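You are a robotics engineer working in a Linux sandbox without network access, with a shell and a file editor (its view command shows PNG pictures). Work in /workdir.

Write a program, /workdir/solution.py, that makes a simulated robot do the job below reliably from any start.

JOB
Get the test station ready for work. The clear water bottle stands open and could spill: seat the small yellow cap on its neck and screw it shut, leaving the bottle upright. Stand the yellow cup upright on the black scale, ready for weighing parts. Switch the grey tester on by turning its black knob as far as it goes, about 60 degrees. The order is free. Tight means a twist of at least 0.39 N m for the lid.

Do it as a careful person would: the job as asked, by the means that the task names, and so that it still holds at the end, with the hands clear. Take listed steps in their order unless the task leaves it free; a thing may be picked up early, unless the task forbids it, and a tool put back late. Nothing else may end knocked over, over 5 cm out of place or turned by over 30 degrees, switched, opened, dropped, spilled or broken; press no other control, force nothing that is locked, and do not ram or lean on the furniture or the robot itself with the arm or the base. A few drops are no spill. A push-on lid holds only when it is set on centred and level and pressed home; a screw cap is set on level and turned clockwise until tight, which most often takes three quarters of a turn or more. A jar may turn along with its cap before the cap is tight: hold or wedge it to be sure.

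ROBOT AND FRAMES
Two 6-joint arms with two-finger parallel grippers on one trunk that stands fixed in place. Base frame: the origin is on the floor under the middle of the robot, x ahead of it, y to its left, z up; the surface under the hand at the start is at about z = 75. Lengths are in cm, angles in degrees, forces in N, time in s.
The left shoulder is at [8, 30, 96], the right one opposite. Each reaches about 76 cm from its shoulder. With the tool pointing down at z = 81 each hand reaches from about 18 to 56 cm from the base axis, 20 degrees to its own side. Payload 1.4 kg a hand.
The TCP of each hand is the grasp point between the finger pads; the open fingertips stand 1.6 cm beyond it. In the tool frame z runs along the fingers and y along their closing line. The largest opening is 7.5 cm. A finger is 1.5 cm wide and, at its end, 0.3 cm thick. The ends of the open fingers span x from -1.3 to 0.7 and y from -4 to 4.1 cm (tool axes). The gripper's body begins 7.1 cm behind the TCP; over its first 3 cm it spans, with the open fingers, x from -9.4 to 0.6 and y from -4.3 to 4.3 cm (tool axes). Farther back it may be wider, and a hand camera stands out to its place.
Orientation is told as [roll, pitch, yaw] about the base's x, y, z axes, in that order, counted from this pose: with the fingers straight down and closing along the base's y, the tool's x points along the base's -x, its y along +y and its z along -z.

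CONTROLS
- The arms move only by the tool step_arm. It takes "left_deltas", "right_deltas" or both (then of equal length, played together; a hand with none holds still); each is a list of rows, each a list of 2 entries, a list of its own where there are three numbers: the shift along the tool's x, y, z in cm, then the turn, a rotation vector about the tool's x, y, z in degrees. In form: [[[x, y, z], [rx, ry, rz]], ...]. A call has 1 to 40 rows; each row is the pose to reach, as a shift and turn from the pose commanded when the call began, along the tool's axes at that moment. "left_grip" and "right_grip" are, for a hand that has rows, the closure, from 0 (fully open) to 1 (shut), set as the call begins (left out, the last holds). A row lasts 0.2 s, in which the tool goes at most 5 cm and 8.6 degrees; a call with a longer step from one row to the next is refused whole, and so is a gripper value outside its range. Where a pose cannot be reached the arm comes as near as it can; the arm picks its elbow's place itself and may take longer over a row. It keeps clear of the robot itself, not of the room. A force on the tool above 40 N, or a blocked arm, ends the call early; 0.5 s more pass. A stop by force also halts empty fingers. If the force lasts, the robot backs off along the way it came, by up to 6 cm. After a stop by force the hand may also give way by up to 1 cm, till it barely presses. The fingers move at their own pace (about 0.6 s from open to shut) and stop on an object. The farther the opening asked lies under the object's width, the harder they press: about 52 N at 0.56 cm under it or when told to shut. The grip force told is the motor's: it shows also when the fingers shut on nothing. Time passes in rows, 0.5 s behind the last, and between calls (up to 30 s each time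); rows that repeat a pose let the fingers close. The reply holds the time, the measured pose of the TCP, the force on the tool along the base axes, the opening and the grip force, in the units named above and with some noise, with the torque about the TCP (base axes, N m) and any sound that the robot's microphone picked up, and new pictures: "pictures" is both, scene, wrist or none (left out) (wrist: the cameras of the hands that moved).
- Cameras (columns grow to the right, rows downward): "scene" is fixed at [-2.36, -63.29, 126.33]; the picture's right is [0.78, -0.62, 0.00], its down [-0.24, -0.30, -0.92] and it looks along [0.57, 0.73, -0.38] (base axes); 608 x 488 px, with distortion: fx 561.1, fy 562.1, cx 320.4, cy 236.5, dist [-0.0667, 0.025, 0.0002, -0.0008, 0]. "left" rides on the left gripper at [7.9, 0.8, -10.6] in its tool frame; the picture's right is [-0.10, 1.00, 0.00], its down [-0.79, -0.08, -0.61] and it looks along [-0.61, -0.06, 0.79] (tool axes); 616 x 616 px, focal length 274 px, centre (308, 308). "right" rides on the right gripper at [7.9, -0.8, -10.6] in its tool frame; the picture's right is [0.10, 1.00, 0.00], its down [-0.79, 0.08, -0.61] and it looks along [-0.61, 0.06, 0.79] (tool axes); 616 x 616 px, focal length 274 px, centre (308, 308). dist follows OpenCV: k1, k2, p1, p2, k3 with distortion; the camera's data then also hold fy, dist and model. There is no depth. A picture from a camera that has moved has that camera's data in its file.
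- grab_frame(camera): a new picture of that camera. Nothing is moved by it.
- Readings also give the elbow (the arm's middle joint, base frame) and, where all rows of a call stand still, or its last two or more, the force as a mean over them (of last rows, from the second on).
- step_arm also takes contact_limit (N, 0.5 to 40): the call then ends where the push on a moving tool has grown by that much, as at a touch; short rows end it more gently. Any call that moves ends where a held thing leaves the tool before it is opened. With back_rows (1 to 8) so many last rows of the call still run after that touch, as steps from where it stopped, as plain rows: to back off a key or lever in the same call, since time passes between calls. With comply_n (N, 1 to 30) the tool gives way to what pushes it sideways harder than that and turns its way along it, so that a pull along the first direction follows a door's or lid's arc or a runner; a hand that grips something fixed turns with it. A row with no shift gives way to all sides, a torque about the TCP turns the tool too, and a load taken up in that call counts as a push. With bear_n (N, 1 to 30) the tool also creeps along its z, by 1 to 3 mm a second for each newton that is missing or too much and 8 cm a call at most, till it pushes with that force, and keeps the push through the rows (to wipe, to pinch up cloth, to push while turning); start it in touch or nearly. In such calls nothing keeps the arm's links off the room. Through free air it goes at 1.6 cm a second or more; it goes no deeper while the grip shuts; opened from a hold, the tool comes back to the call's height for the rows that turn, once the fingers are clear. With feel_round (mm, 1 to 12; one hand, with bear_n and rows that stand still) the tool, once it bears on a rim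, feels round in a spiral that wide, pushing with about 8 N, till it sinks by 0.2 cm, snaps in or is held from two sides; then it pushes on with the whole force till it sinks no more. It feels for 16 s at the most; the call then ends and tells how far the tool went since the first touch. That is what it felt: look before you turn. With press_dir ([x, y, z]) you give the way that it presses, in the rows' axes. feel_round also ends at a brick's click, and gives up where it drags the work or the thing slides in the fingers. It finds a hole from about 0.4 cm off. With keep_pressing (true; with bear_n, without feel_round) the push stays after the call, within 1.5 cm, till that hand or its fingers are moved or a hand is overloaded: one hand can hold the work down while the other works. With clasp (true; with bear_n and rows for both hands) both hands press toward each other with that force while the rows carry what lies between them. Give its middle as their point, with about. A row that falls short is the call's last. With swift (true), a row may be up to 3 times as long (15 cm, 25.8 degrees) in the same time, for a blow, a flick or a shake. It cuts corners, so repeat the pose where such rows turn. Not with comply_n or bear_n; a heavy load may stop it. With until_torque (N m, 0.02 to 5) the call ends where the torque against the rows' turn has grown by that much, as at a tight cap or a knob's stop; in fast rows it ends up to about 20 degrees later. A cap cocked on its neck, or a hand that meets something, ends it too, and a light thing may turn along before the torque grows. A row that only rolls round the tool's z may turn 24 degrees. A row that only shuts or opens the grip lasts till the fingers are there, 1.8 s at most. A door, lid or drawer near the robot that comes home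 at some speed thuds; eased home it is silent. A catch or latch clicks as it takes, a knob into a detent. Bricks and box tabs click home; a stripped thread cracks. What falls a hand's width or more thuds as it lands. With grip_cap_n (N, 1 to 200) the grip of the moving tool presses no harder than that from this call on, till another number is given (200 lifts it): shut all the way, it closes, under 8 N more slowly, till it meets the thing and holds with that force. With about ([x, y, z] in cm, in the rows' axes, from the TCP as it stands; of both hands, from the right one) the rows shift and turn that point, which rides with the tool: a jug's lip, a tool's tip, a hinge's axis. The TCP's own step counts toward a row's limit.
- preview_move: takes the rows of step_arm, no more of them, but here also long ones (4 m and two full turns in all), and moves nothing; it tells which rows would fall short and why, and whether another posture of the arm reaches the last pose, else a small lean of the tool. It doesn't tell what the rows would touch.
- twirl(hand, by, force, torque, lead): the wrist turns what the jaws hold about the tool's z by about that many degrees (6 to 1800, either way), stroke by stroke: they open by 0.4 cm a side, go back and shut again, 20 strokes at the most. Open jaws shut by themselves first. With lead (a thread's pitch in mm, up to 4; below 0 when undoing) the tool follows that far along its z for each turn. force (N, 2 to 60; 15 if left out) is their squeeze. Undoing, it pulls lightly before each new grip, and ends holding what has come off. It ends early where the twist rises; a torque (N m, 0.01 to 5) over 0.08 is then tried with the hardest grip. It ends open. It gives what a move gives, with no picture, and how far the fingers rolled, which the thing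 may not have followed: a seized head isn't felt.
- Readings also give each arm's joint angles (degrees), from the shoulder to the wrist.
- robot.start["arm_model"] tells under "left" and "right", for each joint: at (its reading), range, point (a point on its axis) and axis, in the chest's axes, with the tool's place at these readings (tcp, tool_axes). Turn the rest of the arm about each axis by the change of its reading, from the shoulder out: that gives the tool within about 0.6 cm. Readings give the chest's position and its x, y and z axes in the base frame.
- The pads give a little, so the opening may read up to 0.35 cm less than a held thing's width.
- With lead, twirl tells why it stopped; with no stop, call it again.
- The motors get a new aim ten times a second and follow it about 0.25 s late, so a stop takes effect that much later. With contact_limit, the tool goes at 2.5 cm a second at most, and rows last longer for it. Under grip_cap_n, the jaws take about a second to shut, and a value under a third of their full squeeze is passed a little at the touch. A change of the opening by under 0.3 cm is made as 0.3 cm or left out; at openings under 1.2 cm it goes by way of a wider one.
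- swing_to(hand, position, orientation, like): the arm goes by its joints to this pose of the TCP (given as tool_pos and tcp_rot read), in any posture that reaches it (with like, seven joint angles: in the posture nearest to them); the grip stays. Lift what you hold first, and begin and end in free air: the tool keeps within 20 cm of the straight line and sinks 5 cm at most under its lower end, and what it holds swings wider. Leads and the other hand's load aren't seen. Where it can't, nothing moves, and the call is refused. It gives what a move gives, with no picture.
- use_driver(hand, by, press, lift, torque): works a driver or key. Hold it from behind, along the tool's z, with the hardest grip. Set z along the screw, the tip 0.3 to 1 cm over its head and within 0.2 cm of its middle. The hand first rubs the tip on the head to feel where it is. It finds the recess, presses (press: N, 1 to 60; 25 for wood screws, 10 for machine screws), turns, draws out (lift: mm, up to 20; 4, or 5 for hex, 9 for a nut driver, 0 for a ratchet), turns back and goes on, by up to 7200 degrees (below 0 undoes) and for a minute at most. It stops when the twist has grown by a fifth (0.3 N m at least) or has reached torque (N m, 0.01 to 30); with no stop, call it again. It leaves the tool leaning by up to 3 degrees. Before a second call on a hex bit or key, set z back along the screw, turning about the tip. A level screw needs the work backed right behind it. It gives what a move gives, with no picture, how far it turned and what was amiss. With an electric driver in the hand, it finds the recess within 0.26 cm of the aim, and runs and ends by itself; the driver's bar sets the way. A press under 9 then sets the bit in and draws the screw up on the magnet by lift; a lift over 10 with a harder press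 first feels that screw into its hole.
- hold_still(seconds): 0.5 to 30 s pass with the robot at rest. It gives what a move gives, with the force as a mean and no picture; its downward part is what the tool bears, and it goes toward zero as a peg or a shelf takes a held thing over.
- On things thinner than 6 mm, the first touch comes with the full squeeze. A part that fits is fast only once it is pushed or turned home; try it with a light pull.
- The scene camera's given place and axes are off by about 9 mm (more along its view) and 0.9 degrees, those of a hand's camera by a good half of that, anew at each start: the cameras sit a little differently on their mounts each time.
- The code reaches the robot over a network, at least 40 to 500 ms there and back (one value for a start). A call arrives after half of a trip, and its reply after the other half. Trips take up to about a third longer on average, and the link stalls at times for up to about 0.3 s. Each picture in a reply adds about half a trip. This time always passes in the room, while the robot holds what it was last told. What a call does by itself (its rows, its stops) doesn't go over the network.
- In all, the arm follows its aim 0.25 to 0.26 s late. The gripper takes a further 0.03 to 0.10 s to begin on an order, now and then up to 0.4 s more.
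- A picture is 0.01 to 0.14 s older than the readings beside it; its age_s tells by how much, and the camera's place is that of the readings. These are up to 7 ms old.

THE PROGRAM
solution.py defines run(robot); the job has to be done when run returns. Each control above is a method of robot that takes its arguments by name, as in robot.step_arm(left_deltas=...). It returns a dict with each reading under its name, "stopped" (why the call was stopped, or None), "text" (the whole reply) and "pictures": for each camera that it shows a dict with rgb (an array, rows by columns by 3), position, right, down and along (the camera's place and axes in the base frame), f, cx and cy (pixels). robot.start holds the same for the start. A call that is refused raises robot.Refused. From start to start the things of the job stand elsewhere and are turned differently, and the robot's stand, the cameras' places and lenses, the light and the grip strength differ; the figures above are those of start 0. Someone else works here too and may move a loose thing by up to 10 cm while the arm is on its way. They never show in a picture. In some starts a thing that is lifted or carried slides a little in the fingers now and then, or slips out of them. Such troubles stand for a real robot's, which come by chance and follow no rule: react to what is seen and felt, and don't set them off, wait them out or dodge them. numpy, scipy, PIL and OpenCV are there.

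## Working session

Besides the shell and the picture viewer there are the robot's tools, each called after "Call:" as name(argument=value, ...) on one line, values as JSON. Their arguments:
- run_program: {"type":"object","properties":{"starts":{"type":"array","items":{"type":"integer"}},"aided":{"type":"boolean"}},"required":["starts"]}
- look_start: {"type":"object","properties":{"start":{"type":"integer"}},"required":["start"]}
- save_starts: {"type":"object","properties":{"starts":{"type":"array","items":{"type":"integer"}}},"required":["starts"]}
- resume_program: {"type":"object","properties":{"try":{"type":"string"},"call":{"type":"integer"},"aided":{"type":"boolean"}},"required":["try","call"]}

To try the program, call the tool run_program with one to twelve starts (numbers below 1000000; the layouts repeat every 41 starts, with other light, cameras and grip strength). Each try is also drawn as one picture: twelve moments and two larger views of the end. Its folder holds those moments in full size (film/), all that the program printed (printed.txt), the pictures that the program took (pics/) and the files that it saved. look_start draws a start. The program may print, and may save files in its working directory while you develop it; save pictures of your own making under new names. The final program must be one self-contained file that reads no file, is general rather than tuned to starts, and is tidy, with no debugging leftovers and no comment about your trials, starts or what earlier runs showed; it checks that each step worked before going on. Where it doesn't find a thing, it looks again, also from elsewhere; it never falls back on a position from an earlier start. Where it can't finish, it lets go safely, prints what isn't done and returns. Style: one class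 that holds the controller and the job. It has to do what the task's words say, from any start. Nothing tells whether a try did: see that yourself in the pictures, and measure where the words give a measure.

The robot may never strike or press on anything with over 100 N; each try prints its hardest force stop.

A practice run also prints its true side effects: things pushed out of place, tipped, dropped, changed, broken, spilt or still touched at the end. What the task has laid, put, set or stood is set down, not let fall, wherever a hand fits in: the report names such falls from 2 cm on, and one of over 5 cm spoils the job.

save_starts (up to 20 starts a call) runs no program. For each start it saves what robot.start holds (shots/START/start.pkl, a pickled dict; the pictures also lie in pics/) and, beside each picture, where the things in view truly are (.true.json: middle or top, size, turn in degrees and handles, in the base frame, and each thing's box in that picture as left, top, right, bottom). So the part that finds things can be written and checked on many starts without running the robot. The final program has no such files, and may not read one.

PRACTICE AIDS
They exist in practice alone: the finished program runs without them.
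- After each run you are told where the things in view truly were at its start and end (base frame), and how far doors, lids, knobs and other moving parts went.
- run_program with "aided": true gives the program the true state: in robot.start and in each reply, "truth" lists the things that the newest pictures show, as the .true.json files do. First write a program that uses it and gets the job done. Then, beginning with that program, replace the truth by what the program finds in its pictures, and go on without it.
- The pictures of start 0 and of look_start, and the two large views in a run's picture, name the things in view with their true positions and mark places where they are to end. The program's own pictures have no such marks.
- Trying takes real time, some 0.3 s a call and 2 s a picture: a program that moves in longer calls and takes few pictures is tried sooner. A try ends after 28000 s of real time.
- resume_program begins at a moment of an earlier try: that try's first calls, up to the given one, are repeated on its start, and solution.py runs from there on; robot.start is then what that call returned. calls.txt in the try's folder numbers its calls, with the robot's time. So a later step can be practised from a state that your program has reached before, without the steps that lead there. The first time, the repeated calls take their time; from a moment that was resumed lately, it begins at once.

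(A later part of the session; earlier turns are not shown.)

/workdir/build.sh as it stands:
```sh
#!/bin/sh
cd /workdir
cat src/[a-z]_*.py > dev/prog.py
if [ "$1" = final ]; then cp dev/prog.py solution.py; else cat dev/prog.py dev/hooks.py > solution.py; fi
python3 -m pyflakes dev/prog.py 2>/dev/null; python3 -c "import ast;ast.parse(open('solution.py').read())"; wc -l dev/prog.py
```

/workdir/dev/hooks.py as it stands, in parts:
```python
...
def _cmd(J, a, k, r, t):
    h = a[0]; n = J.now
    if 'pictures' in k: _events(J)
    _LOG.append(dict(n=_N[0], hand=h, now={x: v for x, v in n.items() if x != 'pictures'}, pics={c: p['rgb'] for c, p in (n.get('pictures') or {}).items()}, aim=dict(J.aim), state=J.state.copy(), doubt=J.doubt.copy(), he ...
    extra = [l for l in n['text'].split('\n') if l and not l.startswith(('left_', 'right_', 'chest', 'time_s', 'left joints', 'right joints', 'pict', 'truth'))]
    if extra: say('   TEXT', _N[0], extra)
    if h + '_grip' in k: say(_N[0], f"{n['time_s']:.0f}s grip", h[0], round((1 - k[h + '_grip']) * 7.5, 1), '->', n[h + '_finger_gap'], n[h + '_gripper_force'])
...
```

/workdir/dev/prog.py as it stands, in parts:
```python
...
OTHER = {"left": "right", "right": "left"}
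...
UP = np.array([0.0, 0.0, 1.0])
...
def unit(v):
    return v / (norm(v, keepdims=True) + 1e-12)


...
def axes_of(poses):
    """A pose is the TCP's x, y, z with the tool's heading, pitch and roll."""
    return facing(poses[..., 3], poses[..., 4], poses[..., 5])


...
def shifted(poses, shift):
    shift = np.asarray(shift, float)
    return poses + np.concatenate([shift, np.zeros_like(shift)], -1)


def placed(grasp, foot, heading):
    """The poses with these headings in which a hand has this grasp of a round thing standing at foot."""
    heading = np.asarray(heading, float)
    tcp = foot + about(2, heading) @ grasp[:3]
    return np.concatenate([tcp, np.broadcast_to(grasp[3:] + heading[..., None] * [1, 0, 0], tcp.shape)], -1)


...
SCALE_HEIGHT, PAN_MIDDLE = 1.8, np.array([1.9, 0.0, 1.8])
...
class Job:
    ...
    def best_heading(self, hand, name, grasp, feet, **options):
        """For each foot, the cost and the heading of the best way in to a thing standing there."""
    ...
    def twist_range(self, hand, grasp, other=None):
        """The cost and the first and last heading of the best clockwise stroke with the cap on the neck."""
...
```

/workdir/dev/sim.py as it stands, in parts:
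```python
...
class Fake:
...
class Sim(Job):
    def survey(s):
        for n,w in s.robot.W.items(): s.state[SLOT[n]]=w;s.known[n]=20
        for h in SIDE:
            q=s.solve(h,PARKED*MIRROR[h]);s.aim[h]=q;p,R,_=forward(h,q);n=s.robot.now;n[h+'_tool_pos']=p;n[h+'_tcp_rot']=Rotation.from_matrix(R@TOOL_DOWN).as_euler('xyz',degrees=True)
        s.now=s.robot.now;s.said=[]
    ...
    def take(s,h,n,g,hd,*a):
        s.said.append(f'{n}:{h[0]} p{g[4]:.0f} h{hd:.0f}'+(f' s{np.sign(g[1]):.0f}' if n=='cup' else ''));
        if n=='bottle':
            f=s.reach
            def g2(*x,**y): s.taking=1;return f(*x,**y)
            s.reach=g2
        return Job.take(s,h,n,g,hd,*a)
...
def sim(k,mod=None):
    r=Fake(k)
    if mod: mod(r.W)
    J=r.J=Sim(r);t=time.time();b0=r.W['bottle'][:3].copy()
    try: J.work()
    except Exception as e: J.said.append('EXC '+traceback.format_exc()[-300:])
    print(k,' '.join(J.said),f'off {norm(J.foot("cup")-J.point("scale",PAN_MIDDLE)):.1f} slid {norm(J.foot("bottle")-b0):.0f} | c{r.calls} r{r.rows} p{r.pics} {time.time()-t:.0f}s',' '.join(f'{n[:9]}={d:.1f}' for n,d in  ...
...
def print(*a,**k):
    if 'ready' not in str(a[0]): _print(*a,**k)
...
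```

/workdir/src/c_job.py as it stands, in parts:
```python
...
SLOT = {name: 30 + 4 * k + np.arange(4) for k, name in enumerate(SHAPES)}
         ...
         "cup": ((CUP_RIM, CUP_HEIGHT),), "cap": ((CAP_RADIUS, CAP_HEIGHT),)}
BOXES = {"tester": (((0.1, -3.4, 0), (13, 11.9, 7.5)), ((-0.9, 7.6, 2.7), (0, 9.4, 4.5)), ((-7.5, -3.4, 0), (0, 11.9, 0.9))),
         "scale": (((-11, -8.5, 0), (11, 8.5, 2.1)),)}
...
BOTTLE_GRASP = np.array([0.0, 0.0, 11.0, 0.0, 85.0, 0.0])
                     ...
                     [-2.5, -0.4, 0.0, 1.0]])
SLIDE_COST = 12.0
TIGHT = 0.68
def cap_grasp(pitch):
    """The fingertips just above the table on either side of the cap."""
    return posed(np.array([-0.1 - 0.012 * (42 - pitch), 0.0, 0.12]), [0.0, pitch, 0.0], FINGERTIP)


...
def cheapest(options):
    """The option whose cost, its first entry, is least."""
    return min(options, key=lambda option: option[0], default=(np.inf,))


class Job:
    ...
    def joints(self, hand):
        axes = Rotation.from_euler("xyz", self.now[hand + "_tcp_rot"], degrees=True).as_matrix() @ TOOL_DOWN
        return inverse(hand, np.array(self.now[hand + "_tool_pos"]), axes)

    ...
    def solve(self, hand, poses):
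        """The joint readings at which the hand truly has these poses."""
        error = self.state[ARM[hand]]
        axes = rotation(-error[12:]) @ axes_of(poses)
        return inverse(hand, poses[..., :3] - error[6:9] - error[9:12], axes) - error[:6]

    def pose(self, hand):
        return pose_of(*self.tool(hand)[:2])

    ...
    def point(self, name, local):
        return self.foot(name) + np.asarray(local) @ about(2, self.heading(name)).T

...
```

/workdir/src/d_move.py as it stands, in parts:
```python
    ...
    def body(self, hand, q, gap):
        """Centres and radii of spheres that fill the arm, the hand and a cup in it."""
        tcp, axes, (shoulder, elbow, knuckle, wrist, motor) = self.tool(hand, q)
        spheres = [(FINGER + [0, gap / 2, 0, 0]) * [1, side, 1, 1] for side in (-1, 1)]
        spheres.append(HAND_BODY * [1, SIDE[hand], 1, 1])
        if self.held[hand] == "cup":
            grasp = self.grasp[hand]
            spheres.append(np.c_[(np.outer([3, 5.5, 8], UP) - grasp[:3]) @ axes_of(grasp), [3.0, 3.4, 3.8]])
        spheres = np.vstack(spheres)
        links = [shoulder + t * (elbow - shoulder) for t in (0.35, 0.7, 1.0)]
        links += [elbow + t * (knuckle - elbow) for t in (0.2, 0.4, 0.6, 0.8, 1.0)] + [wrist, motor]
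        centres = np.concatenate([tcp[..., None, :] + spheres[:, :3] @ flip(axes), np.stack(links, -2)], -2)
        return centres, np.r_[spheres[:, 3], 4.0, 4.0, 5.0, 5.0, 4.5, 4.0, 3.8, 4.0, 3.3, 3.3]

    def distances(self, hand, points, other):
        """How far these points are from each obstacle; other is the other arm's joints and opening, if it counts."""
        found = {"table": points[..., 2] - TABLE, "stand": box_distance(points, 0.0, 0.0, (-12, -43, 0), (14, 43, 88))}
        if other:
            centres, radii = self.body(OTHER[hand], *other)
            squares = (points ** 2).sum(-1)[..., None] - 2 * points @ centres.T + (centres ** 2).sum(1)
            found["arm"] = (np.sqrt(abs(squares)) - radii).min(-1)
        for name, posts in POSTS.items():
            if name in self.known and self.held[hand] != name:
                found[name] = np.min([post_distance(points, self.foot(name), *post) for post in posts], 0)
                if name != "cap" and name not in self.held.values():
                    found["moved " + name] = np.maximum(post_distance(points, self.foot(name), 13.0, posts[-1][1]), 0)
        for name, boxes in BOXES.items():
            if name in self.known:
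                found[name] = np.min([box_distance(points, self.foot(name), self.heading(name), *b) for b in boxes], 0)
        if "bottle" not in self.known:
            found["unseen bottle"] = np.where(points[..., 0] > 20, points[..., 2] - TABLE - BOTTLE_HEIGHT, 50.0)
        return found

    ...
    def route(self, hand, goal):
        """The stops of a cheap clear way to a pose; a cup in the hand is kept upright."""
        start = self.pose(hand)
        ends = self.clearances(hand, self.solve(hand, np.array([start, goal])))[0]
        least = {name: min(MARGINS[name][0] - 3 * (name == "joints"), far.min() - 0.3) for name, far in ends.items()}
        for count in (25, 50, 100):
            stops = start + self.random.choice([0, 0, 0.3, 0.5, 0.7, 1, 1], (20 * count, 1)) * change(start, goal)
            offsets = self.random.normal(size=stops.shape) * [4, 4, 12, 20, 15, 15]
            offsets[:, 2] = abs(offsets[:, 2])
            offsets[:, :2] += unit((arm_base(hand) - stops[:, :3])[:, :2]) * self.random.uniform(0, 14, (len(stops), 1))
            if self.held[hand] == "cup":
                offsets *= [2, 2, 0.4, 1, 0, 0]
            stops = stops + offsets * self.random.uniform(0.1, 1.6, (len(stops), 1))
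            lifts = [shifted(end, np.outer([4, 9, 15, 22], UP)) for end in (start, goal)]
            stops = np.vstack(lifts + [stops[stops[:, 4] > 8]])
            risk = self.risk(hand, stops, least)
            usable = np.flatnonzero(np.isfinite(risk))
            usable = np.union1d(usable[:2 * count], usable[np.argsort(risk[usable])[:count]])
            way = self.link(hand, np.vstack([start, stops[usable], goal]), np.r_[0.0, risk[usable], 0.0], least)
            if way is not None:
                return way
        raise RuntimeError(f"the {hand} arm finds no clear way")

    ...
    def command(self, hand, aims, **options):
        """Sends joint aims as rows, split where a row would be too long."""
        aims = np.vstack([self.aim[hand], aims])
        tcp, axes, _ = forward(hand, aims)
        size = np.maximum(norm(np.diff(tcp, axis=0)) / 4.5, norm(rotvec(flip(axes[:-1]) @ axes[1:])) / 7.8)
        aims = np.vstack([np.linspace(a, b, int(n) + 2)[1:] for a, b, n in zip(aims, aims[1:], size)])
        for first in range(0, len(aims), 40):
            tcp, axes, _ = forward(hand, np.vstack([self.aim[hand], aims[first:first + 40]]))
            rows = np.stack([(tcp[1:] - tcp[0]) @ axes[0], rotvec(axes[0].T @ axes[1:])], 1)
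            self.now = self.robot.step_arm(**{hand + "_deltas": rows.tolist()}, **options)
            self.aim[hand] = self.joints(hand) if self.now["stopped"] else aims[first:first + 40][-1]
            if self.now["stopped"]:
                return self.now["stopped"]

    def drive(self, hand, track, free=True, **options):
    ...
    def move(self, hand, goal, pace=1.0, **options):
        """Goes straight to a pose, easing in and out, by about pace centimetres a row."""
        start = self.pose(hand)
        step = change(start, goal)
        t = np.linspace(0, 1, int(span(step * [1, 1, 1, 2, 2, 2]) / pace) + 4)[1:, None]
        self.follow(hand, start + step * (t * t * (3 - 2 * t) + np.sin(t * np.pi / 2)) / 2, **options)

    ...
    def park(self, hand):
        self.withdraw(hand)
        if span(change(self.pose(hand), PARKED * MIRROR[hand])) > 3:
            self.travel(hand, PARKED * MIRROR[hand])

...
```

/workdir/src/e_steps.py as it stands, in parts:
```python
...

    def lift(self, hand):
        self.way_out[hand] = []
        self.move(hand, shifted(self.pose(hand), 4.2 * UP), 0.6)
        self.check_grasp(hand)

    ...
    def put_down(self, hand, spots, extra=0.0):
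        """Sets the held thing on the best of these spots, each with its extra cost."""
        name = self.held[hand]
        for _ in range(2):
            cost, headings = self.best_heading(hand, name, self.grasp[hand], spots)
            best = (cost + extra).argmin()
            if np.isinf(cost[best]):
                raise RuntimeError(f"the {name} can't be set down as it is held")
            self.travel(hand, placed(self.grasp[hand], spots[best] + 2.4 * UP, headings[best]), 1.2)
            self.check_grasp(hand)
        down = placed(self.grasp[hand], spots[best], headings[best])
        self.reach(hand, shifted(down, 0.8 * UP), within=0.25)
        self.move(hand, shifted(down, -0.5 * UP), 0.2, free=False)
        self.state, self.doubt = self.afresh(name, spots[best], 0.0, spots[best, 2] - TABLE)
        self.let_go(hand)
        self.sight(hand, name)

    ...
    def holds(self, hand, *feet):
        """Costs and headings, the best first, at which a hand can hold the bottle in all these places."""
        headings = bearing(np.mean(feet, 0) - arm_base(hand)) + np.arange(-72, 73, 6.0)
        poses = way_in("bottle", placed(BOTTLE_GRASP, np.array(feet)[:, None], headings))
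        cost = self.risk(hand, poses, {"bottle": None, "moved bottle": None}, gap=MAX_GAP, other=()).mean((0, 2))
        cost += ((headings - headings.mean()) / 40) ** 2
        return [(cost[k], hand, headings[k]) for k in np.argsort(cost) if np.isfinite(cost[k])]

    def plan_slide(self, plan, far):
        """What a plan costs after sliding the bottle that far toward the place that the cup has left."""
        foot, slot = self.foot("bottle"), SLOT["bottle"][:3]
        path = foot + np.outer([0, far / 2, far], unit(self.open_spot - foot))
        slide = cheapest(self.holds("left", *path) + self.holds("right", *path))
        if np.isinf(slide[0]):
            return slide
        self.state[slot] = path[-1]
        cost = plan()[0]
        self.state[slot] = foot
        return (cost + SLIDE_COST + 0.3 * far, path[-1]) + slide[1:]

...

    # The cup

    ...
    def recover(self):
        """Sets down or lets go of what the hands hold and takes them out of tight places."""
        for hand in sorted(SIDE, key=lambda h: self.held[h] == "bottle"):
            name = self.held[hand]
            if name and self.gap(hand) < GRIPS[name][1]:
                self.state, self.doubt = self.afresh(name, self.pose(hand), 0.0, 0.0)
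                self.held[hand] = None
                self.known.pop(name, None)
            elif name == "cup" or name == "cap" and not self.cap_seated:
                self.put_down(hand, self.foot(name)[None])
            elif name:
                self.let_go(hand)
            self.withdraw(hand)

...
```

```bash
cd /workdir && export OMP_NUM_THREADS=1; python3 - <<'E'
p='src/e_steps.py';s=open(p).read()
a=s.index('    def plan_slide(');b=s.index('    # The cup')
s=s[:a]+'''    def plan_shift(self, plan, far):
        """What a plan costs once the bottle is carried that far toward the place that the cup has left."""
        foot, slot = self.foot("bottle"), SLOT["bottle"][:3]
        path = foot + np.outer([0, far / 2, far], unit(self.open_spot - foot))
        carry = cheapest(self.holds("left", *path) + self.holds("right", *path))
        room = self.distances("left", path[-1] + UP, ())
        if np.isinf(carry[0]) or min(room.get(name, np.inf) for name in ("cap", "cup", "scale", "tester")) < 5:
            return (np.inf,)
        self.state[slot] = path[-1]
        cost = plan()[0]
        self.state[slot] = foot
        return (cost + SHIFT_COST + 0.5 * far, path[-1]) + carry[1:]

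    def planned(self, plan, complaint):
        """The choices of a step's plan; where the bottle stands badly for it, that is first set aside."""
        best = plan()
        if best[0] > SHIFT_COST + 8 and self.open_spot is not None:
            shift = cheapest(self.plan_shift(plan, far) for far in (4.0, 8.0, 12.0, 16.0, 22.0))
            if shift[0] < best[0]:
                _, spot, hand, heading = shift
                self.park(OTHER[hand])
                self.take(hand, "bottle", BOTTLE_GRASP, heading)
                self.lift(hand, 3.0)
                self.put_down(hand, spot[None])
                best = plan()
        if np.isinf(best[0]):
            raise RuntimeError(complaint)
        return best[1:]

'''+s[b:]
s=s.replace('''    def lift(self, hand):
        self.way_out[hand] = []
        self.move(hand, shifted(self.pose(hand), 4.2 * UP), 0.6)
''','''    def lift(self, hand, height=4.2):
        self.way_out[hand] = []
        self.move(hand, shifted(self.pose(hand), height * UP), 0.5)
''')
s=s.replace("self.move(hand, shifted(down, -0.5 * UP), 0.2, free=False)","self.move(hand, shifted(down, -0.8 * UP), 0.2, free=False)")
s=s.replace("headings[best]), 1.2)",'headings[best]), 0.7 if name == "bottle" else 1.2)')
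s=s.replace('''            elif name == "cup" or name == "cap" and not self.cap_seated:
''','''            elif name and not (name == "cap" and self.cap_seated) and not self.way_out[hand]:
''')
open(p,'w').write(s)
p='src/c_job.py';s=open(p).read()
s=s.replace("SLIDE_COST = 12.0","SHIFT_COST = 18.0")
open(p,'w').write(s)
p='src/d_move.py';s=open(p).read()
s=s.replace("(-12, -43, 0), (14, 43, 88))","(-12, -43, 0), (17.5, 43, 86.5))")
s=s.replace('''            self.aim[hand] = self.joints(hand) if self.now["stopped"] else aims[first:first + 40][-1]
            if self.now["stopped"]:
                return self.now["stopped"]
''','''            stopped = self.now["stopped"] or "out of reach" in self.now["text"] and "a pose is out of reach"
            self.aim[hand] = self.joints(hand) if stopped else aims[first:first + 40][-1]
            if stopped:
                return stopped
''')
s=s.replace('''            if self.held[hand] == "cup":
                offsets *= [2, 2, 0.4, 1, 0, 0]''','''            if self.held[hand] in ("cup", "bottle"):
                offsets *= [2, 2, 0.4, 1, 0, 0]''').replace("a cup in the hand is kept upright","a cup or bottle in the hand is kept upright")
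s=s.replace('''        if self.held[hand] == "cup":
            grasp = self.grasp[hand]
            spheres.append(np.c_[(np.outer([3, 5.5, 8], UP) - grasp[:3]) @ axes_of(grasp), [3.0, 3.4, 3.8]])
''','''        if self.held[hand] in FILLS:
            grasp, (heights, radii) = self.grasp[hand], FILLS[self.held[hand]]
            spheres.append(np.c_[(np.outer(heights, UP) - grasp[:3]) @ axes_of(grasp), radii])
''').replace("the arm, the hand and a cup in it","the arm, the hand and a large thing in it")
open(p,'w').write(s)
p='src/c_job.py';s=open(p).read()
s=s.replace('''BOXES = {''','''FILLS = {"cup": ((3.3, 5.5, 8.0), (3.0, 3.4, 3.8)), "bottle": ((3.6, 8.0), (3.3, 3.3))}
BOXES = {''')
open(p,'w').write(s)
E
./build.sh; (python3 dev/sim.py $(seq 0 2 40) > /tmp/s0.txt &  python3 dev/sim.py $(seq 1 2 40) > /tmp/s1.txt; wait); cat /tmp/s0.txt /tmp/s1.txt | grep -v "slid 0 | c9. r6.. p23 [0-9]*s $" | cut -c1-230
```

```text
1307 dev/prog.py
0 [0] cup:r p35 h38 s1 bottle:r p85 h24 [inf/inf/inf/14/14/14/14] Kr-1[30 55 80] [6] bottle:r p85 h19 cap:l p42 h-15 tw -16..-81 off 0.0 slid 12 | c117 r747 p29 12s BOTTLE=1.3
2 [0] cup:r p35 h46 s-1 [8] Kr-1[30 55 80] [7] bottle:r p85 h41 cap:l p42 h-27 tw -15..-80 off 0.0 slid 0 | c98 r612 p23 9s BOTTLE=2.3
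4 [0] cup:r p35 h34 s1 [20] Kr-1[35 55 90] [10] bottle:r p85 h48 cap:l p50 h-86 tw -5..-70 off 0.0 slid 0 | c95 r611 p23 9s BOTTLE=1.6
6 [0] cup:r p35 h39 s-1 [7] Kr-1[30 60 80] [6] bottle:r p85 h30 cap:l p42 h-33 tw -23..-88 off 0.0 slid 0 | c97 r608 p23 8s BOTTLE=2.3
8 [0] cup:r p45 h35 s-1 [8] Kr-1[30 60 80] [23] bottle:r p85 h48 cap:l p50 h-75 tw -8..-73 off 0.0 slid 0 | c96 r617 p23 8s BOTTLE=2.3
10 [1] cup:r p62 h14 s1 [5] Kl1[-20  65 -90] [6] bottle:r p85 h71 cap:l p42 h-2 tw 15..-50 off 0.0 slid 0 | c94 r633 p23 6s BOTTLE=2.3
12 [0] cup:r p35 h32 s1 [13] Kr-1[35 55 90] [11] bottle:r p85 h39 cap:l p50 h-75 tw -7..-72 off 0.0 slid 0 | c96 r610 p23 8s BOTTLE=2.3
14 [1] cup:r p45 h28 s-1 [8] Kr-1[25 60 80] [8] bottle:r p85 h42 cap:l p42 h-51 tw -11..-76 off 0.0 slid 0 | c96 r604 p23 8s BOTTLE=2.3
16 [0] cup:r p35 h59 s-1 [6] Kr-1[25 60 80] bottle:r p85 h50 [33/30/12/7/7/6/7] bottle:r p85 h49 cap:l p42 h-56 tw -8..-73 off 0.0 slid 12 | c114 r711 p29 12s BOTTLE=2.3
18 [1] cup:r p35 h45 s1 bottle:r p85 h18 [inf/13/12/11/10/9/13] Kr-1[35 55 90] [6] bottle:r p85 h61 cap:l p42 h-9 tw 2..-63 off 0.0 slid 4 | c118 r746 p29 14s BOTTLE=1.6
20 [1] cup:r p35 h55 s1 [13] Kr-1[30 55 80] [6] bottle:r p85 h38 cap:l p42 h-21 tw -11..-76 off 0.0 slid 0 | c97 r623 p23 9s BOTTLE=1.7
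22 [0] cup:r p35 h22 s-1 [6] Kr-1[25 60 80] [7] bottle:r p85 h15 cap:l p42 h-52 tw -27..-92 off 0.0 slid 0 | c97 r608 p23 6s BOTTLE=2.3
24 [1] cup:r p25 h20 s-1 [5] Kr1[ -5  55 -90] [7] bottle:l p85 h-59 cap:r p42 h55 tw 62..-3 off 0.0 slid 0 | c98 r645 p23 6s BOTTLE=2.3
26 [0] cup:r p35 h23 s1 [7] Kr-1[30 65 80] bottle:r p85 h43 [inf/inf/28/10/7/6/7] bottle:r p85 h40 cap:l p42 h-48 tw -15..-80 off 0.0 slid 16 | c112 r701 p29 7s BOTTLE=2.3
28 [0] cup:r p35 h44 s1 bottle:r p85 h17 [inf/14/12/11/10/8/14] Kr-1[35 55 90] [6] bottle:r p85 h12 cap:l p42 h-9 tw -23..-88 off 0.0 slid 4 | c118 r754 p29 8s BOTTLE=1.6
30 [0] cup:r p35 h31 s1 [7] Kr-1[25 60 80] bottle:r p85 h42 [inf/13/7/6/6/6/7] bottle:r p85 h40 cap:l p42 h-21 tw -14..-79 off 0.0 slid 8 | c113 r679 p29 8s BOTTLE=2.3
32 [0] cup:r p35 h37 s1 [6] Kr-1[25 60 80] bottle:r p85 h48 [inf/inf/27/9/7/6/9] bottle:r p85 h35 cap:l p42 h-69 tw -17..-82 off 0.0 slid 12 | c115 r715 p29 9s BOTTLE=2.3
34 [7] cup:r p74 h18 s-1 [4] Kl1[-15  65 -90] [7] bottle:r p85 h77 cap:l p42 h-14 tw -43..-108 off 2.0 slid 0 | c96 r665 p23 4s BOTTLE=2.3
36 [0] cup:r p35 h32 s1 [7] Kr-1[25 60 80] [15] bottle:r p85 h43 cap:l p50 h-75 tw -14..-79 off 0.0 slid 0 | c97 r615 p23 6s BOTTLE=2.3
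38 [0] cup:r p35 h37 s-1 [6] Kr-1[25 60 80] [6] bottle:r p85 h77 cap:l p42 h-22 tw -38..-103 off 0.0 slid 0 | c94 r603 p23 6s BOTTLE=2.3
40 [0] cup:r p35 h46 s-1 [7] Kr-1[30 60 80] [6] bottle:r p85 h69 cap:l p42 h-21 tw 14..-51 off 0.0 slid 0 | c96 r609 p23 6s BOTTLE=2.3
1 [0] cup:r p35 h44 s1 bottle:r p85 h18 [inf/16/11/9/9/8/11] Kr-1[20 45 70] [6] bottle:r p85 h14 cap:l p42 h-32 tw -24..-89 off 0.0 slid 8 | c117 r749 p29 14s BOTTLE=1.4
3 [0] cup:r p35 h23 s1 [7] Kr-1[25 60 80] [6] bottle:r p85 h44 cap:l p42 h-45 tw -15..-80 off 0.0 slid 0 | c94 r592 p23 9s BOTTLE=2.3
5 [0] cup:r p35 h37 s-1 bottle:l p85 h-18 [inf/15/12/14/15/20/12] Kr-1[35 60 90] [6] bottle:r p85 h51 cap:l p42 h-12 tw -4..-69 off 0.0 slid 8 | c117 r796 p29 12s BOTTLE=2.3
7 [1] cup:r p35 h31 s-1 [7] Kr-1[30 60 80] [6] bottle:r p85 h67 cap:l p42 h-15 tw 8..-57 off 0.0 slid 0 | c96 r602 p23 8s BOTTLE=2.3
9 [0] cup:r p35 h29 s-1 [11] Kr-1[30 55 80] [6] bottle:r p85 h56 cap:l p42 h-9 tw -1..-66 off 0.0 slid 0 | c96 r596 p23 7s BOTTLE=2.3
11 [1] cup:r p45 h23 s-1 [10] Kr-1[30 55 80] [11] bottle:r p85 h57 cap:l p50 h-86 tw -1..-66 off 0.0 slid 0 | c95 r604 p23 6s BOTTLE=2.3
13 [0] cup:r p35 h48 s1 [6] Kr-1[25 60 80] [8] bottle:r p85 h49 cap:l p42 h-63 tw -5..-70 off 0.0 slid 0 | c97 r625 p23 9s BOTTLE=2.3
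15 [1] cup:r p45 h44 s1 [7] Kr-1[25 60 80] [7] bottle:r p85 h67 cap:l p42 h-38 tw 10..-55 off 0.0 slid 0 | c96 r617 p23 10s BOTTLE=2.3
close_bottle: the left arm finds no clear way
17 [0] cup:r p35 h49 s-1 [6] Kr-1[25 60 80] [26] bottle:r p85 h57 cap:l p42 h58 [26] bottle:r p85 h57 cap:l p42 h58 tw -2..-67 off 0.0 slid 0 | c107 r686 p25 23s BOTTLE=2.3
19 [0] cup:r p35 h33 s1 bottle:l p85 h-14 [inf/inf/inf/18/22/12/12] Kl-1[ 0 80 70] [6] bottle:r p85 h76 cap:l p42 h-9 tw 11..-54 off 0.0 slid 22 | c117 r804 p29 8s BOTTLE=1.7
21 [0] cup:r p35 h28 s-1 [6] Kr-1[25 60 80] bottle:r p85 h45 [30/9/7/6/6/6/7] bottle:r p85 h44 cap:l p42 h-45 tw -14..-79 off 0.0 slid 8 | c112 r685 p29 8s BOTTLE=2.3
23 [0] cup:r p35 h40 s-1 [15] Kr-1[35 55 90] [10] bottle:r p85 h38 cap:l p50 h-75 tw -7..-72 off 0.0 slid 0 | c95 r610 p23 5s BOTTLE=2.3
25 [0] cup:r p35 h27 s1 [6] Kr-1[25 60 80] [12] bottle:r p85 h39 cap:l p50 h-76 tw -16..-81 off 0.0 slid 0 | c95 r605 p23 5s BOTTLE=2.3
27 [0] cup:r p35 h38 s1 [8] Kr-1[30 60 80] [22] bottle:r p85 h59 cap:l p50 h-75 tw 1..-64 off 0.0 slid 0 | c96 r615 p23 7s BOTTLE=2.3
29 [1] cup:r p55 h30 s1 [4] Kl1[-15  65 -90] [7] bottle:r p85 h104 cap:l p42 h-34 tw -40..-105 off 0.0 slid 0 | c95 r656 p23 5s BOTTLE=2.3
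31 [0] cup:r p35 h26 s-1 [6] Kr-1[25 60 80] [7] bottle:r p85 h65 cap:l p42 h-64 tw 8..-57 off 0.0 slid 0 | c95 r605 p23 5s BOTTLE=2.3
close_bottle: the right arm finds no clear way
33 [3] cup:r p62 h58 s-1 [4] Kl1[-15  65 -90] [12] bottle:l p85 h-73 cap:r p42 h90 [12] bottle:l p85 h-73 cap:r p42 h90 tw 46..-19 off 0.0 slid 0 | c108 r706 p25 17s BOTTLE=2.3
35 [0] cup:r p35 h24 s-1 [6] Kr-1[25 60 80] bottle:r p85 h49 [inf/inf/19/8/7/6/8] bottle:r p85 h47 cap:l p42 h-63 tw -7..-72 off 0.0 slid 12 | c114 r698 p29 9s BOTTLE=2.3
37 [0] cup:r p35 h45 s-1 [11] Kr-1[30 55 80] [6] bottle:r p85 h62 cap:l p42 h-9 tw 7..-58 off 0.0 slid 0 | c97 r614 p23 6s BOTTLE=2.3
39 [1] cup:r p35 h29 s-1 [7] Kr-1[30 60 80] [6] bottle:r p85 h70 cap:l p42 h-21 tw 14..-51 off 0.0 slid 0 | c97 r609 p23 6s BOTTLE=2.3
```

```bash
cd /workdir && export OMP_NUM_THREADS=1; cat > /tmp/c33.py <<'E'
__name__='x';exec(open('/workdir/dev/sim.py').read())
for k in (33,34,24,29):
    r=Fake(k);J=r.J=Sim(r);J.survey();J.state[SLOT['cup'][:3]]=J.point('scale',PAN_MIDDLE)
    for holder,hand in OTHER.items():
        for cost,_,hold in J.holds(holder,J.foot('bottle'))[:7:2]:
            other=(J.solve(holder,placed(BOTTLE_GRASP,J.foot('bottle'),hold)),6.)
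            g=cap_grasp(42);t,h=J.best_heading(hand,'cap',g,J.foot('cap'),other=other)
            print(k,holder,round(hold),round(cost,1),'cap',t,h,'twist',np.array(J.twist_range(hand,g,other)),other[0])
E
python3 /tmp/c33.py
```

```text
33 left -85 0.7 cap [inf] [-41.6] twist [  3.8 106.5  41.5] [-42.8  42.6 125.6 -71.4 -42.1   4.5]
33 left -91 0.9 cap [inf] [-41.6] twist [  3.8 101.5  36.5] [-41.   43.6 122.3 -68.1 -49.7   5.9]
33 left -73 1.4 cap [7.1] [90.4] twist [  3.9  46.5 -18.5] [-47.1  41.1 130.5 -76.  -25.8   2.4]
33 left -109 2.6 cap [inf] [-41.6] twist [  3.7 101.5  36.5] [-37.6  47.3 109.3 -51.3 -70.8  14.5]
34 left -78 0.8 cap [inf] [-41.9] twist [  3.9 105.4  40.4] [-35.4  40.6 130.8 -74.6 -42.7   4.6]
34 left -90 1.2 cap [inf] [-41.9] twist [  3.7 105.4  40.4] [-32.1  42.6 123.8 -67.  -57.9   8. ]
34 left -96 1.7 cap [inf] [-41.9] twist [  3.7 105.4  40.4] [-31.   43.6 119.7 -61.5 -64.9  10.8]
34 left -108 4.1 cap [inf] [-41.9] twist [  3.7 100.4  35.4] [-29.6  45.6 109.2 -40.5 -77.8  23.8]
34 right 77 1.8 cap [1.3] [-14.] twist [   3.8  -43.4 -108.4] [ 14.3  34.5 145.8 -79.3  62.7  -9.7]
34 right 71 2.9 cap [1.3] [-14.] twist [   3.9  -43.4 -108.4] [ 15.9  34.4 149.3 -84.9  55.1  -7.2]
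24 left -59 0.1 cap [2.9] [54.6] twist [ 3.9 61.6 -3.4] [-59.   62.7  79.4 -47.1  -0.    0. ]
24 left -53 0.2 cap [2.9] [54.6] twist [ 3.9 66.6  1.6] [-60.9  62.9  78.9 -46.8   7.8  -0.7]
24 left -47 0.2 cap [2.9] [54.6] twist [ 3.9 71.6  6.6] [-62.7  63.5  77.5 -45.8  15.6  -1.4]
24 left -41 0.3 cap [2.9] [54.6] twist [ 3.9 71.6  6.6] [-64.4  64.6  75.1 -44.2  23.3  -2.2]
24 right -40 3.4 cap [inf] [-140.8] twist [  inf -124. -154.] [ 26.5  31.5 156.  -84.9 -66.3  11.5]
29 right 104 1.5 cap [1.8] [-34.1] twist [   3.7  -40.4 -105.4] [ 52.4  40.4 130.6 -73.   51.   -6.2]
29 right 116 2.1 cap [1.8] [-34.1] twist [  3.7 -30.4 -95.4] [ 49.7  42.3 122.8 -63.   65.4 -11. ]
```

Call:
run_program(starts=[205,231,221,233], aided=true)

```text
start 205: the program ran to its end; ended at 331 s after 135 calls; force stops 0; side effects: none; picture: runs/023_start205/film.png
truly, at the start (base frame, cm): plastic cup middle [36.9, -5.9, 80.0], turned -5.0 degrees; bench scale pan top [62.8, -23.2, 76.8], turned -135.0 degrees; tester power knob middle [74.2, -6.6, 79.0], turned to 0.0 degrees (shut 0.0, open 60.0); water bottle middle [60.7, 9.7, 85.6], turned -34.0 degrees; rubber stamp middle [43.8, -39.6, 78.9], turned -125.0 degrees; batch card middle [33.9, -32.5, 75.1], turned -131.0 degrees; marker pen middle [49.5, -32.5, 75.9], turned -50.0 degrees; test switch lever middle [42.5, -21.2, 75.3], turned to -0.0 degrees (shut 0.0, open 16.0); test switch middle [43.5, -20.2, 75.3], turned -135.0 degrees; sponge middle [38.2, -49.5, 76.6]; ink pad middle [25.3, -42.6, 75.8], turned -135.0 degrees; bench scale middle [61.5, -21.9, 75.9], turned -135.0 degrees; switch wire middle [54.2, -10.7, 75.1]; lid middle [62.9, 20.5, 75.6], turned -135.0 degrees; switch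 wire middle [52.9, -9.4, 75.1]; parts bin middle [61.9, -53.4, 81.2], turned -135.0 degrees
truly, at the end (base frame, cm): plastic cup middle [63.3, -23.0, 81.8], turned -48.0 degrees; bench scale pan top [62.8, -23.2, 76.8], turned -135.0 degrees; tester power knob middle [74.2, -6.6, 79.0], turned to 60.0 degrees (shut 0.0, open 60.0); water bottle middle [60.8, 9.8, 85.6], turned -36.0 degrees; ink pad middle [25.3, -42.6, 75.8], turned -135.0 degrees; batch card middle [33.9, -32.5, 75.1], turned -131.0 degrees; rubber stamp middle [43.8, -39.6, 78.9], turned -125.0 degrees; sponge middle [38.2, -49.5, 76.6]; pliers middle [24.0, -54.0, 75.8], turned -40.0 degrees; marker pen middle [49.5, -32.5, 75.9], turned -50.0 degrees; test switch lever middle [42.5, -21.2, 75.3], turned to -0.0 degrees (shut 0.0, open 16.0); test switch middle [43.5, -20.2, 75.3], turned -135.0 degrees; bench scale tare button middle [51.5, -19.7, 76.9], slid to -0.0 (shut 0.0, open 0.2); lid middle [60.8, 9.8, 96.0], turned 33.0 degrees; parts bin middle [49.1, -66.1, 81.2], turned -135.0 degrees; parts bin middle [61.9, -53.4, 81.2], turned -135.0 degrees
truly, parts that move: tester power knob turns from 0 (shut) to 60 (open) degrees: 0 at the start, 0 to 60 on the way, 60 at the end; test switch lever turns from 0 (shut) to 16 (open) degrees: -0 at the start, -0 to -0 on the way, -0 at the end; bench scale tare button slides from 0 (shut) to 2 (open) mm: -0 at the start, -0 to -0 on the way, -0 at the end
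The test station is ready.

start 231: the program ran to its end; ended at 487 s after 209 calls; force stops 1, the hardest at 40 N; side effects: water bottle tipped; water bottle was pushed out of place; picture: runs/023_start231/film.png
truly, at the start (base frame, cm): plastic cup middle [39.6, -16.0, 80.0], turned 170.0 degrees; bench scale pan top [66.3, -26.7, 76.8], turned -135.0 degrees; tester power knob middle [77.7, -10.1, 79.0], turned to 0.0 degrees (shut 0.0, open 60.0); water bottle middle [58.5, 23.3, 85.6], turned 79.0 degrees; batch card middle [37.5, -36.1, 75.1], turned -131.0 degrees; test switch lever middle [46.0, -24.7, 75.3], turned to -0.0 degrees (shut 0.0, open 16.0); test switch middle [47.0, -23.7, 75.3], turned -135.0 degrees; rubber stamp middle [47.4, -43.1, 78.9], turned -125.0 degrees; marker pen middle [53.0, -36.1, 75.9], turned -50.0 degrees; bench scale tare button middle [55.1, -23.3, 76.9], slid to -0.0 (shut 0.0, open 0.2); ink pad middle [28.8, -46.1, 75.8], turned -135.0 degrees; sponge middle [41.7, -53.0, 76.6]; switch wire middle [56.4, -12.9, 75.1]; switch wire middle [57.8, -14.2, 75.1]; bench scale middle [65.1, -25.5, 75.9], turned -135.0 degrees; lid middle [66.5, 17.0, 75.6], turned -135.0 degrees
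truly, at the end (base frame, cm): plastic cup middle [67.1, -26.6, 81.8], turned 154.0 degrees; bench scale pan top [66.3, -26.7, 76.8], turned -135.0 degrees; tester power knob middle [77.7, -10.1, 79.0], turned to 60.0 degrees (shut 0.0, open 60.0); water bottle middle [52.3, 0.7, 78.1], turned -80.0 degrees; ink pad middle [28.8, -46.1, 75.8], turned -135.0 degrees; batch card middle [37.5, -36.1, 75.1], turned -131.0 degrees; rubber stamp middle [47.4, -43.1, 78.9], turned -125.0 degrees; sponge middle [41.7, -53.0, 76.6]; pliers middle [27.5, -57.6, 75.8], turned -40.0 degrees; test switch lever middle [46.0, -24.7, 75.3], turned to -0.0 degrees (shut 0.0, open 16.0); test switch middle [47.0, -23.7, 75.3], turned -135.0 degrees; marker pen middle [53.0, -36.1, 75.9], turned -50.0 degrees; bench scale tare button middle [55.1, -23.3, 76.9], slid to -0.0 (shut 0.0, open 0.2)
truly, parts that move: tester power knob turns from 0 (shut) to 60 (open) degrees: 0 at the start, 0 to 60 on the way, 60 at the end; test switch lever turns from 0 (shut) to 16 (open) degrees: -0 at the start, -0 to -0 on the way, -0 at the end; bench scale tare button slides from 0 (shut) to 2 (open) mm: -0 at the start, -0 to -0 on the way, -0 at the end; top bench pedestal drawer slides from 0 (shut) to 455 (open) mm: 0 at the start, 0 to 0 on the way, 0 at the end; tenth switch lever turns from 0 (shut) to 16 (open) degrees: -0 at the start, -0 to -0 on the way, -0 at the end; first switch lever turns from 0 (shut) to 16 (open) degrees: -0 at the start, -0 to -0 on the way, -0 at the end
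close_bottle: the left arm was stopped: stopped in row 10 (left hand): the force on the tool passed its limit at 40 N (the readings are from after the stop); the commanded pose is now the measured one
close_bottle: the cap is no longer on the neck
close_bottle: the left arm was stopped: stopped in row 7 (left hand): the held thing left the tool; the commanded pose is now the measured one
close_bottle: the cap is nowhere to be seen
Not done: the bottle is not shut

start 221: the program ran to its end; ended at 383 s after 154 calls; force stops 0; side effects: water bottle broken; water bottle was pushed out of place; picture: runs/023_start221/film.png
truly, at the start (base frame, cm): plastic cup middle [26.0, -12.7, 80.0], turned -69.0 degrees; bench scale pan top [59.3, -26.7, 76.8], turned -135.0 degrees; tester power knob middle [70.7, -10.1, 79.0], turned to 0.0 degrees (shut 0.0, open 60.0); water bottle middle [50.7, 24.0, 85.6], turned -68.0 degrees; test switch lever middle [39.0, -24.7, 75.3], turned to -0.0 degrees (shut 0.0, open 16.0); test switch middle [39.9, -23.7, 75.3], turned -135.0 degrees; marker pen middle [46.0, -36.1, 75.9], turned -50.0 degrees; bench scale tare button middle [48.0, -23.3, 76.9], slid to -0.0 (shut 0.0, open 0.2); rubber stamp middle [40.3, -43.1, 78.9], turned -125.0 degrees; batch card middle [30.4, -36.1, 75.1], turned -131.0 degrees; bench scale middle [58.0, -25.5, 75.9], turned -135.0 degrees; switch wire middle [50.7, -14.2, 75.1]; switch wire middle [49.4, -12.9, 75.1]; sponge middle [34.6, -53.0, 76.6]; ink pad middle [21.8, -46.1, 75.8], turned -135.0 degrees; lid middle [59.4, 17.0, 75.6], turned -135.0 degrees
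truly, at the end (base frame, cm): plastic cup middle [60.0, -26.9, 81.8], turned -125.0 degrees; bench scale pan top [59.3, -26.7, 76.8], turned -135.0 degrees; tester power knob middle [70.7, -10.1, 79.0], turned to 60.0 degrees (shut 0.0, open 60.0); water bottle middle [39.6, 13.6, 85.6], turned -54.0 degrees; batch card middle [30.4, -36.1, 75.1], turned -131.0 degrees; rubber stamp middle [40.3, -43.1, 78.9], turned -125.0 degrees; ink pad middle [21.8, -46.1, 75.8], turned -135.0 degrees; sponge middle [34.6, -53.0, 76.6]; marker pen middle [46.0, -36.1, 75.9], turned -50.0 degrees; test switch lever middle [39.0, -24.7, 75.3], turned to -0.0 degrees (shut 0.0, open 16.0); test switch middle [39.9, -23.7, 75.3], turned -135.0 degrees; bench scale tare button middle [48.0, -23.3, 76.9], slid to -0.0 (shut 0.0, open 0.2); pliers middle [20.4, -57.6, 75.8], turned -40.0 degrees; bench scale middle [58.0, -25.5, 75.9], turned -135.0 degrees; lid middle [39.9, 7.8, 75.6], turned 29.0 degrees; switch wire middle [50.7, -14.2, 75.1]
truly, parts that move: tester power knob turns from 0 (shut) to 60 (open) degrees: 0 at the start, 0 to 60 on the way, 60 at the end; test switch lever turns from 0 (shut) to 16 (open) degrees: -0 at the start, -0 to -0 on the way, -0 at the end; bench scale tare button slides from 0 (shut) to 2 (open) mm: -0 at the start, -0 to -0 on the way, -0 at the end; first switch lever turns from 0 (shut) to 16 (open) degrees: -0 at the start, -0 to -0 on the way, -0 at the end; tenth switch lever turns from 0 (shut) to 16 (open) degrees: -0 at the start, -0 to -0 on the way, -0 at the end
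close_bottle: the bottle is not where it was
close_bottle: the bottle is not where it was
close_bottle: the cap is no longer on the neck
close_bottle: the left arm was stopped: stopped in row 4 (left hand): the held thing left the tool; the commanded pose is now the measured one
Not done: the bottle is not shut

start 233: the program ran to its end; ended at 419 s after 173 calls; force stops 0; side effects: water bottle was pushed out of place; picture: runs/023_start233/film.png
truly, at the start (base frame, cm): plastic cup middle [33.6, -3.2, 80.0], turned -34.0 degrees; bench scale pan top [62.8, -23.2, 76.8], turned -135.0 degrees; tester power knob middle [74.2, -6.6, 79.0], turned to 0.0 degrees (shut 0.0, open 60.0); water bottle middle [53.1, 2.8, 85.6], turned 2.0 degrees; rubber stamp middle [43.8, -39.6, 78.9], turned -125.0 degrees; batch card middle [33.9, -32.5, 75.1], turned -131.0 degrees; marker pen middle [49.5, -32.5, 75.9], turned -50.0 degrees; test switch lever middle [42.5, -21.2, 75.3], turned to -0.0 degrees (shut 0.0, open 16.0); test switch middle [43.5, -20.2, 75.3], turned -135.0 degrees; bench scale tare button middle [51.5, -19.7, 76.9], slid to -0.0 (shut 0.0, open 0.2); sponge middle [38.2, -49.5, 76.6]; ink pad middle [25.3, -42.6, 75.8], turned -135.0 degrees; bench scale middle [61.5, -21.9, 75.9], turned -135.0 degrees; switch wire middle [54.2, -10.7, 75.1]; switch wire middle [52.9, -9.4, 75.1]; lid middle [62.9, 20.5, 75.6], turned -135.0 degrees
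truly, at the end (base frame, cm): plastic cup middle [63.4, -23.2, 81.8], turned -75.0 degrees; bench scale pan top [62.8, -23.2, 76.8], turned -135.0 degrees; tester power knob middle [74.2, -6.6, 79.0], turned to 60.0 degrees (shut 0.0, open 60.0); water bottle middle [44.9, 1.7, 85.6], turned -44.0 degrees; ink pad middle [25.3, -42.6, 75.8], turned -135.0 degrees; batch card middle [33.9, -32.5, 75.1], turned -131.0 degrees; rubber stamp middle [43.8, -39.6, 78.9], turned -125.0 degrees; sponge middle [38.2, -49.5, 76.6]; pliers middle [24.0, -54.0, 75.8], turned -40.0 degrees; marker pen middle [49.5, -32.5, 75.9], turned -50.0 degrees; test switch lever middle [42.5, -21.2, 75.3], turned to -0.0 degrees (shut 0.0, open 16.0); test switch middle [43.5, -20.2, 75.3], turned -135.0 degrees; bench scale tare button middle [51.5, -19.7, 76.9], slid to -0.0 (shut 0.0, open 0.2); lid middle [44.9, 1.7, 96.0], turned -110.0 degrees; parts bin middle [49.1, -66.1, 81.2], turned -135.0 degrees; parts bin middle [61.9, -53.4, 81.2], turned -135.0 degrees
truly, parts that move: tester power knob turns from 0 (shut) to 60 (open) degrees: 0 at the start, 0 to 60 on the way, 60 at the end; test switch lever turns from 0 (shut) to 16 (open) degrees: -0 at the start, -0 to -0 on the way, -0 at the end; bench scale tare button slides from 0 (shut) to 2 (open) mm: -0 at the start, -0 to -0 on the way, -0 at the end; tenth switch lever turns from 0 (shut) to 16 (open) degrees: -0 at the start, -0 to -0 on the way, -0 at the end
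switch_on: the bottle is not where it was
switch_on: the bottle has been moved
The test station is ready.
```

```bash
cd /workdir && sed -i 's/        if extra: say/XX/; s/    extra = \[l for l in n\[.text.\].split(.\\n.) if l and not l.startswith((/    extra = [l for l in n["text"].split("\\n") if l and not l.startswith(("head pan", /' dev/hooks.py; grep -n "extra =" dev/hooks.py | cut -c1-120; awk '/== switch_on/{f=1} f{print; n++} n>62{exit}' runs/023_start233/log.txt | grep -v "head pan" | cut -c1-190
```

```text
30:    extra = [l for l in n["text"].split("\n") if l and not l.startswith(("head pan", 'left_', 'right_', 'chest', 'tim
== switch_on
46  route 0.6s 2 
47 116s go r [62.4 -19.7 93.9  7.1 37.1 -8. ] miss [0.15 -0.07 0.31] [0.1 0.5 0.1] F [-1 0 -3] Tz 0.04 0.02 gap 4.47 
48 121s go r [30.2 -38. 104.1 -15.2 25.5 -0.2] miss [0.18 -0.01 0.14] [-0.2 0.5 -0.2] F [2 1 0] Tz -0.05 0.08 gap 4.47 
== take left bottle [0. 0. 11. 0. 85. 0.] -64.98208121752666
49 122s grip l 7.5 -> 7.5 0.1
49  route 0.1s 1 
50 128s go l [49.  11.8 89. -65.  84.9 -0.1] miss [0.05 -0.  -0.03] [-0. -0.1 -0.1] F [-5 1 3] Tz 0.01 -0.03 gap 7.5 
51  look l bottle[0.15 -0.07] | bottle:0.0:115 bottle:0.0:170 tester:0.7:11 tester:0.7:18 tester:0.7:11 tester:0.7:18 bottle:0.0:7 bottle:0.0:9
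52 133s go l [51.  7.7 86.5 -64.9 85.2  0.2] miss [0.09 0.01 0.04] [0. 0.2 0.2] F [-5 2 4] Tz -0.04 -0.03 gap 7.5 
53  look l |
!! take the bottle is not where it was
== recover
== close_bottle
== search bottle
53  route 0.6s 2 
54 138s go l [48.2 10.2 99.5 -47.3 58. -11.4] miss [-0.03 -0.04 -0.27] [-0. -0.1 0. ] F [0 1 -2] Tz -0.06 -0.06 gap 7.5 
55 142s go l [42.1  5. 104.  14.7 29.9  0.8] miss [0.12 -0.04 -0.05] [0.7 -0.1 0.8] F [-4 4 -3] Tz -0.05 0.0 gap 7.5 
56  look l tester[0.08 0.08] bottle[0.09 -0.01] cap[0.19 0.06] scale[61.7 -21.9] cup[0.08 0.04] | tester:0.6:5 tester:0.6:9 scale:0.8:6 scale:0.8:13 cup:1.0:2 cup:1.0:2 bottle:0.8:4 cap:1.0:
56  planned 0.4s ('right', np.float64(64.79280522954889), array([-0.65, 0. , 1.78, 0. , 42. , 0. ]), np.float64(-15.388887977584169)) 
56  route 0.0s 1 
57 148s go l [29.9 37.9 104.  15.3 25.3  0.3] miss [-0.13 -0.14 -0.01] [0.3 0.3 0.3] F [-2 -1 -3] Tz 0.04 -0.05 gap 7.5 
== take right bottle [0. 0. 11. 0. 85. 0.] 64.79280522954889
58 149s grip r 7.5 -> 7.47 0.1
58  route 0.1s 1 
59 156s go r [48.9 -6.3 88.9 64.7 84.6 0. ] miss [-0.  -0.04 -0.14] [-0.1 -0.4 0. ] F [-2 0 3] Tz -0.02 0.0 gap 7.47 
60  look r bottle[0.14 0.03] | bottle:0.0:6 bottle:0.0:9
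61 161s go r [51.1 -2.2 86.4 64.5 85.2 -0.1] miss [0.24 -0.04 -0.07] [-0.2 0.2 -0.1] F [-3 -1 4] Tz -0.05 0.03 gap 7.47 
62 162s go r [51. -2.1 86.6 65.4 85.7 0.1] miss [0.05 -0.  0.16] [0.1 0.4 -0.1] F [1 -1 3] Tz -0.06 0.04 gap 7.47 
63 163s go r [50.9 -2.2 86.4 65.4 85.4 0.3] miss [-0.06 0.01 -0.08] [0.1 -0.1 0. ] F [1 1 1] Tz 0.0 0.05 gap 7.47 
64  look r bottle[0.7 0.77] | bottle:0.0:16 bottle:0.0:45
65 168s go r [53.8 3.4 85.9 64.9 84.9 -0.3] miss [0.05 -0.17 -0.12] [0.1 -0.1 -0.3] F [-3 -3 2] Tz 0.05 0.05 gap 7.47 
66 169s go r [53.8 3.5 85.9 65. 84.9 -0.1] miss [0.01 -0.06 -0.15] [0.1 -0.3 0. ] F [-2 -1 1] Tz 0.06 0.06 gap 7.47 
67 170s go r [53.8 3.6 86. 64.6 85.3 0.1] miss [0.03 0.09 0.03] [-0.4 0.1 0.2] F [-2 -1 2] Tz -0.01 0.05 gap 7.47 
68 172s grip r 0.0 -> 5.91 29.6
== take left cap [-0.65 0.  1.78 0.  42.  0. ] -15.388887977584169
69 174s grip l 5.3 -> 5.5 0.0
69  route 0.1s 1 
70 179s go l [60.9 21.2 83.4 -15.3 41.6  0.1] miss [-0.14 0.08 -0.35] [0.1 -0.4 0.1] F [-4 1 1] Tz 0.04 -0.02 gap 5.21 
71  look l cap[0.25 0.07] tester[0.16 0.1 ] | tester:0.9:9 tester:0.9:11 cap:1.0:9 cap:1.0:10
   true bottle [53.2, 2.7, 85.7] 2.0 0 
72 183s go l [62.5 20.8 79.2 -15.5 41.5 -0.2] miss [-0.02 0.04 -0.05] [-0.1 -0.5 -0.2] F [-5 0 2] Tz 0.0 -0.08 gap 5.21 
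73  look l cap[0.26 0.06] tester[0.16 0.08] | cap:1.0:13 cap:1.0:14 tester:0.9:12 tester:0.9:13
   true bottle [53.2, 2.7, 85.7] 2.0 0 
74 186s go l [62.5 20.7 76.7 -15.5 41.8 -0.2] miss [-0.03 0.  -0.04] [-0.1 -0.2 -0.2] F [-5 0 4] Tz -0.02 0.05 gap 5.21 
75 188s grip l 0.0 -> 3.08 20.5
76 192s go l [62.7 20.7 81.1 -15.  42.4  0.2] miss [0.08 -0.02 0.12] [0.2 0.2 0.1] F [2 0 -2] Tz -0.02 -0.05 gap 3.08 
77  look l tester[0.18 0.07] | tester:0.9:11 tester:0.9:13
   true cap [63.0, 20.4, 79.9] -135.0 0 
   true bottle [53.2, 2.8, 85.7] 2.0 0 
77  grasp cap sup [1.] [0.55] centre [0.31 0.02 1.18] was [0.32 0.03 1.17] true [0.49 -0.19 1.13] turn [-0.4 1.5 0.2]
== seat_cap left 6.049869360918944
77  route 0.6s 2 
78 198s go l [53.9 10.8 108.4 18.5 50.9 -5.7] miss [0.04 0.01 -0.21] [-0.2 -0.3 0.3] F [-9 7 -7] Tz -0.07 0.04 gap 3.06 
79 200s go l [53.3  3.4 101.2  6.2 41.5  0.1] miss [-0.06 -0.07 -0.15] [0.2 -0.2 0.3] F [5 -4 4] Tz 0.09 0.01 gap 3.06 
80  look l |
   true cap [53.3, 3.3, 99.8] -115.0 5 
   true bottle [53.2, 2.8, 85.7] 2.0 0 
80  grasp None
80  look l neck[0.32 -0.05] | neck:1.0:9 neck:1.0:9
   true cap [53.3, 3.3, 99.8] -115.0 5 
   true bottle [53.2, 2.8, 85.7] 2.0 0 
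81 203s go l [53.1 2.7 99.3 6.2 42.1 -0.4] miss [0.07 0.06 0.07] [0.1 0.3 -0.3] F [11 -8 4] Tz -0.02 0.01 gap 3.06 
```

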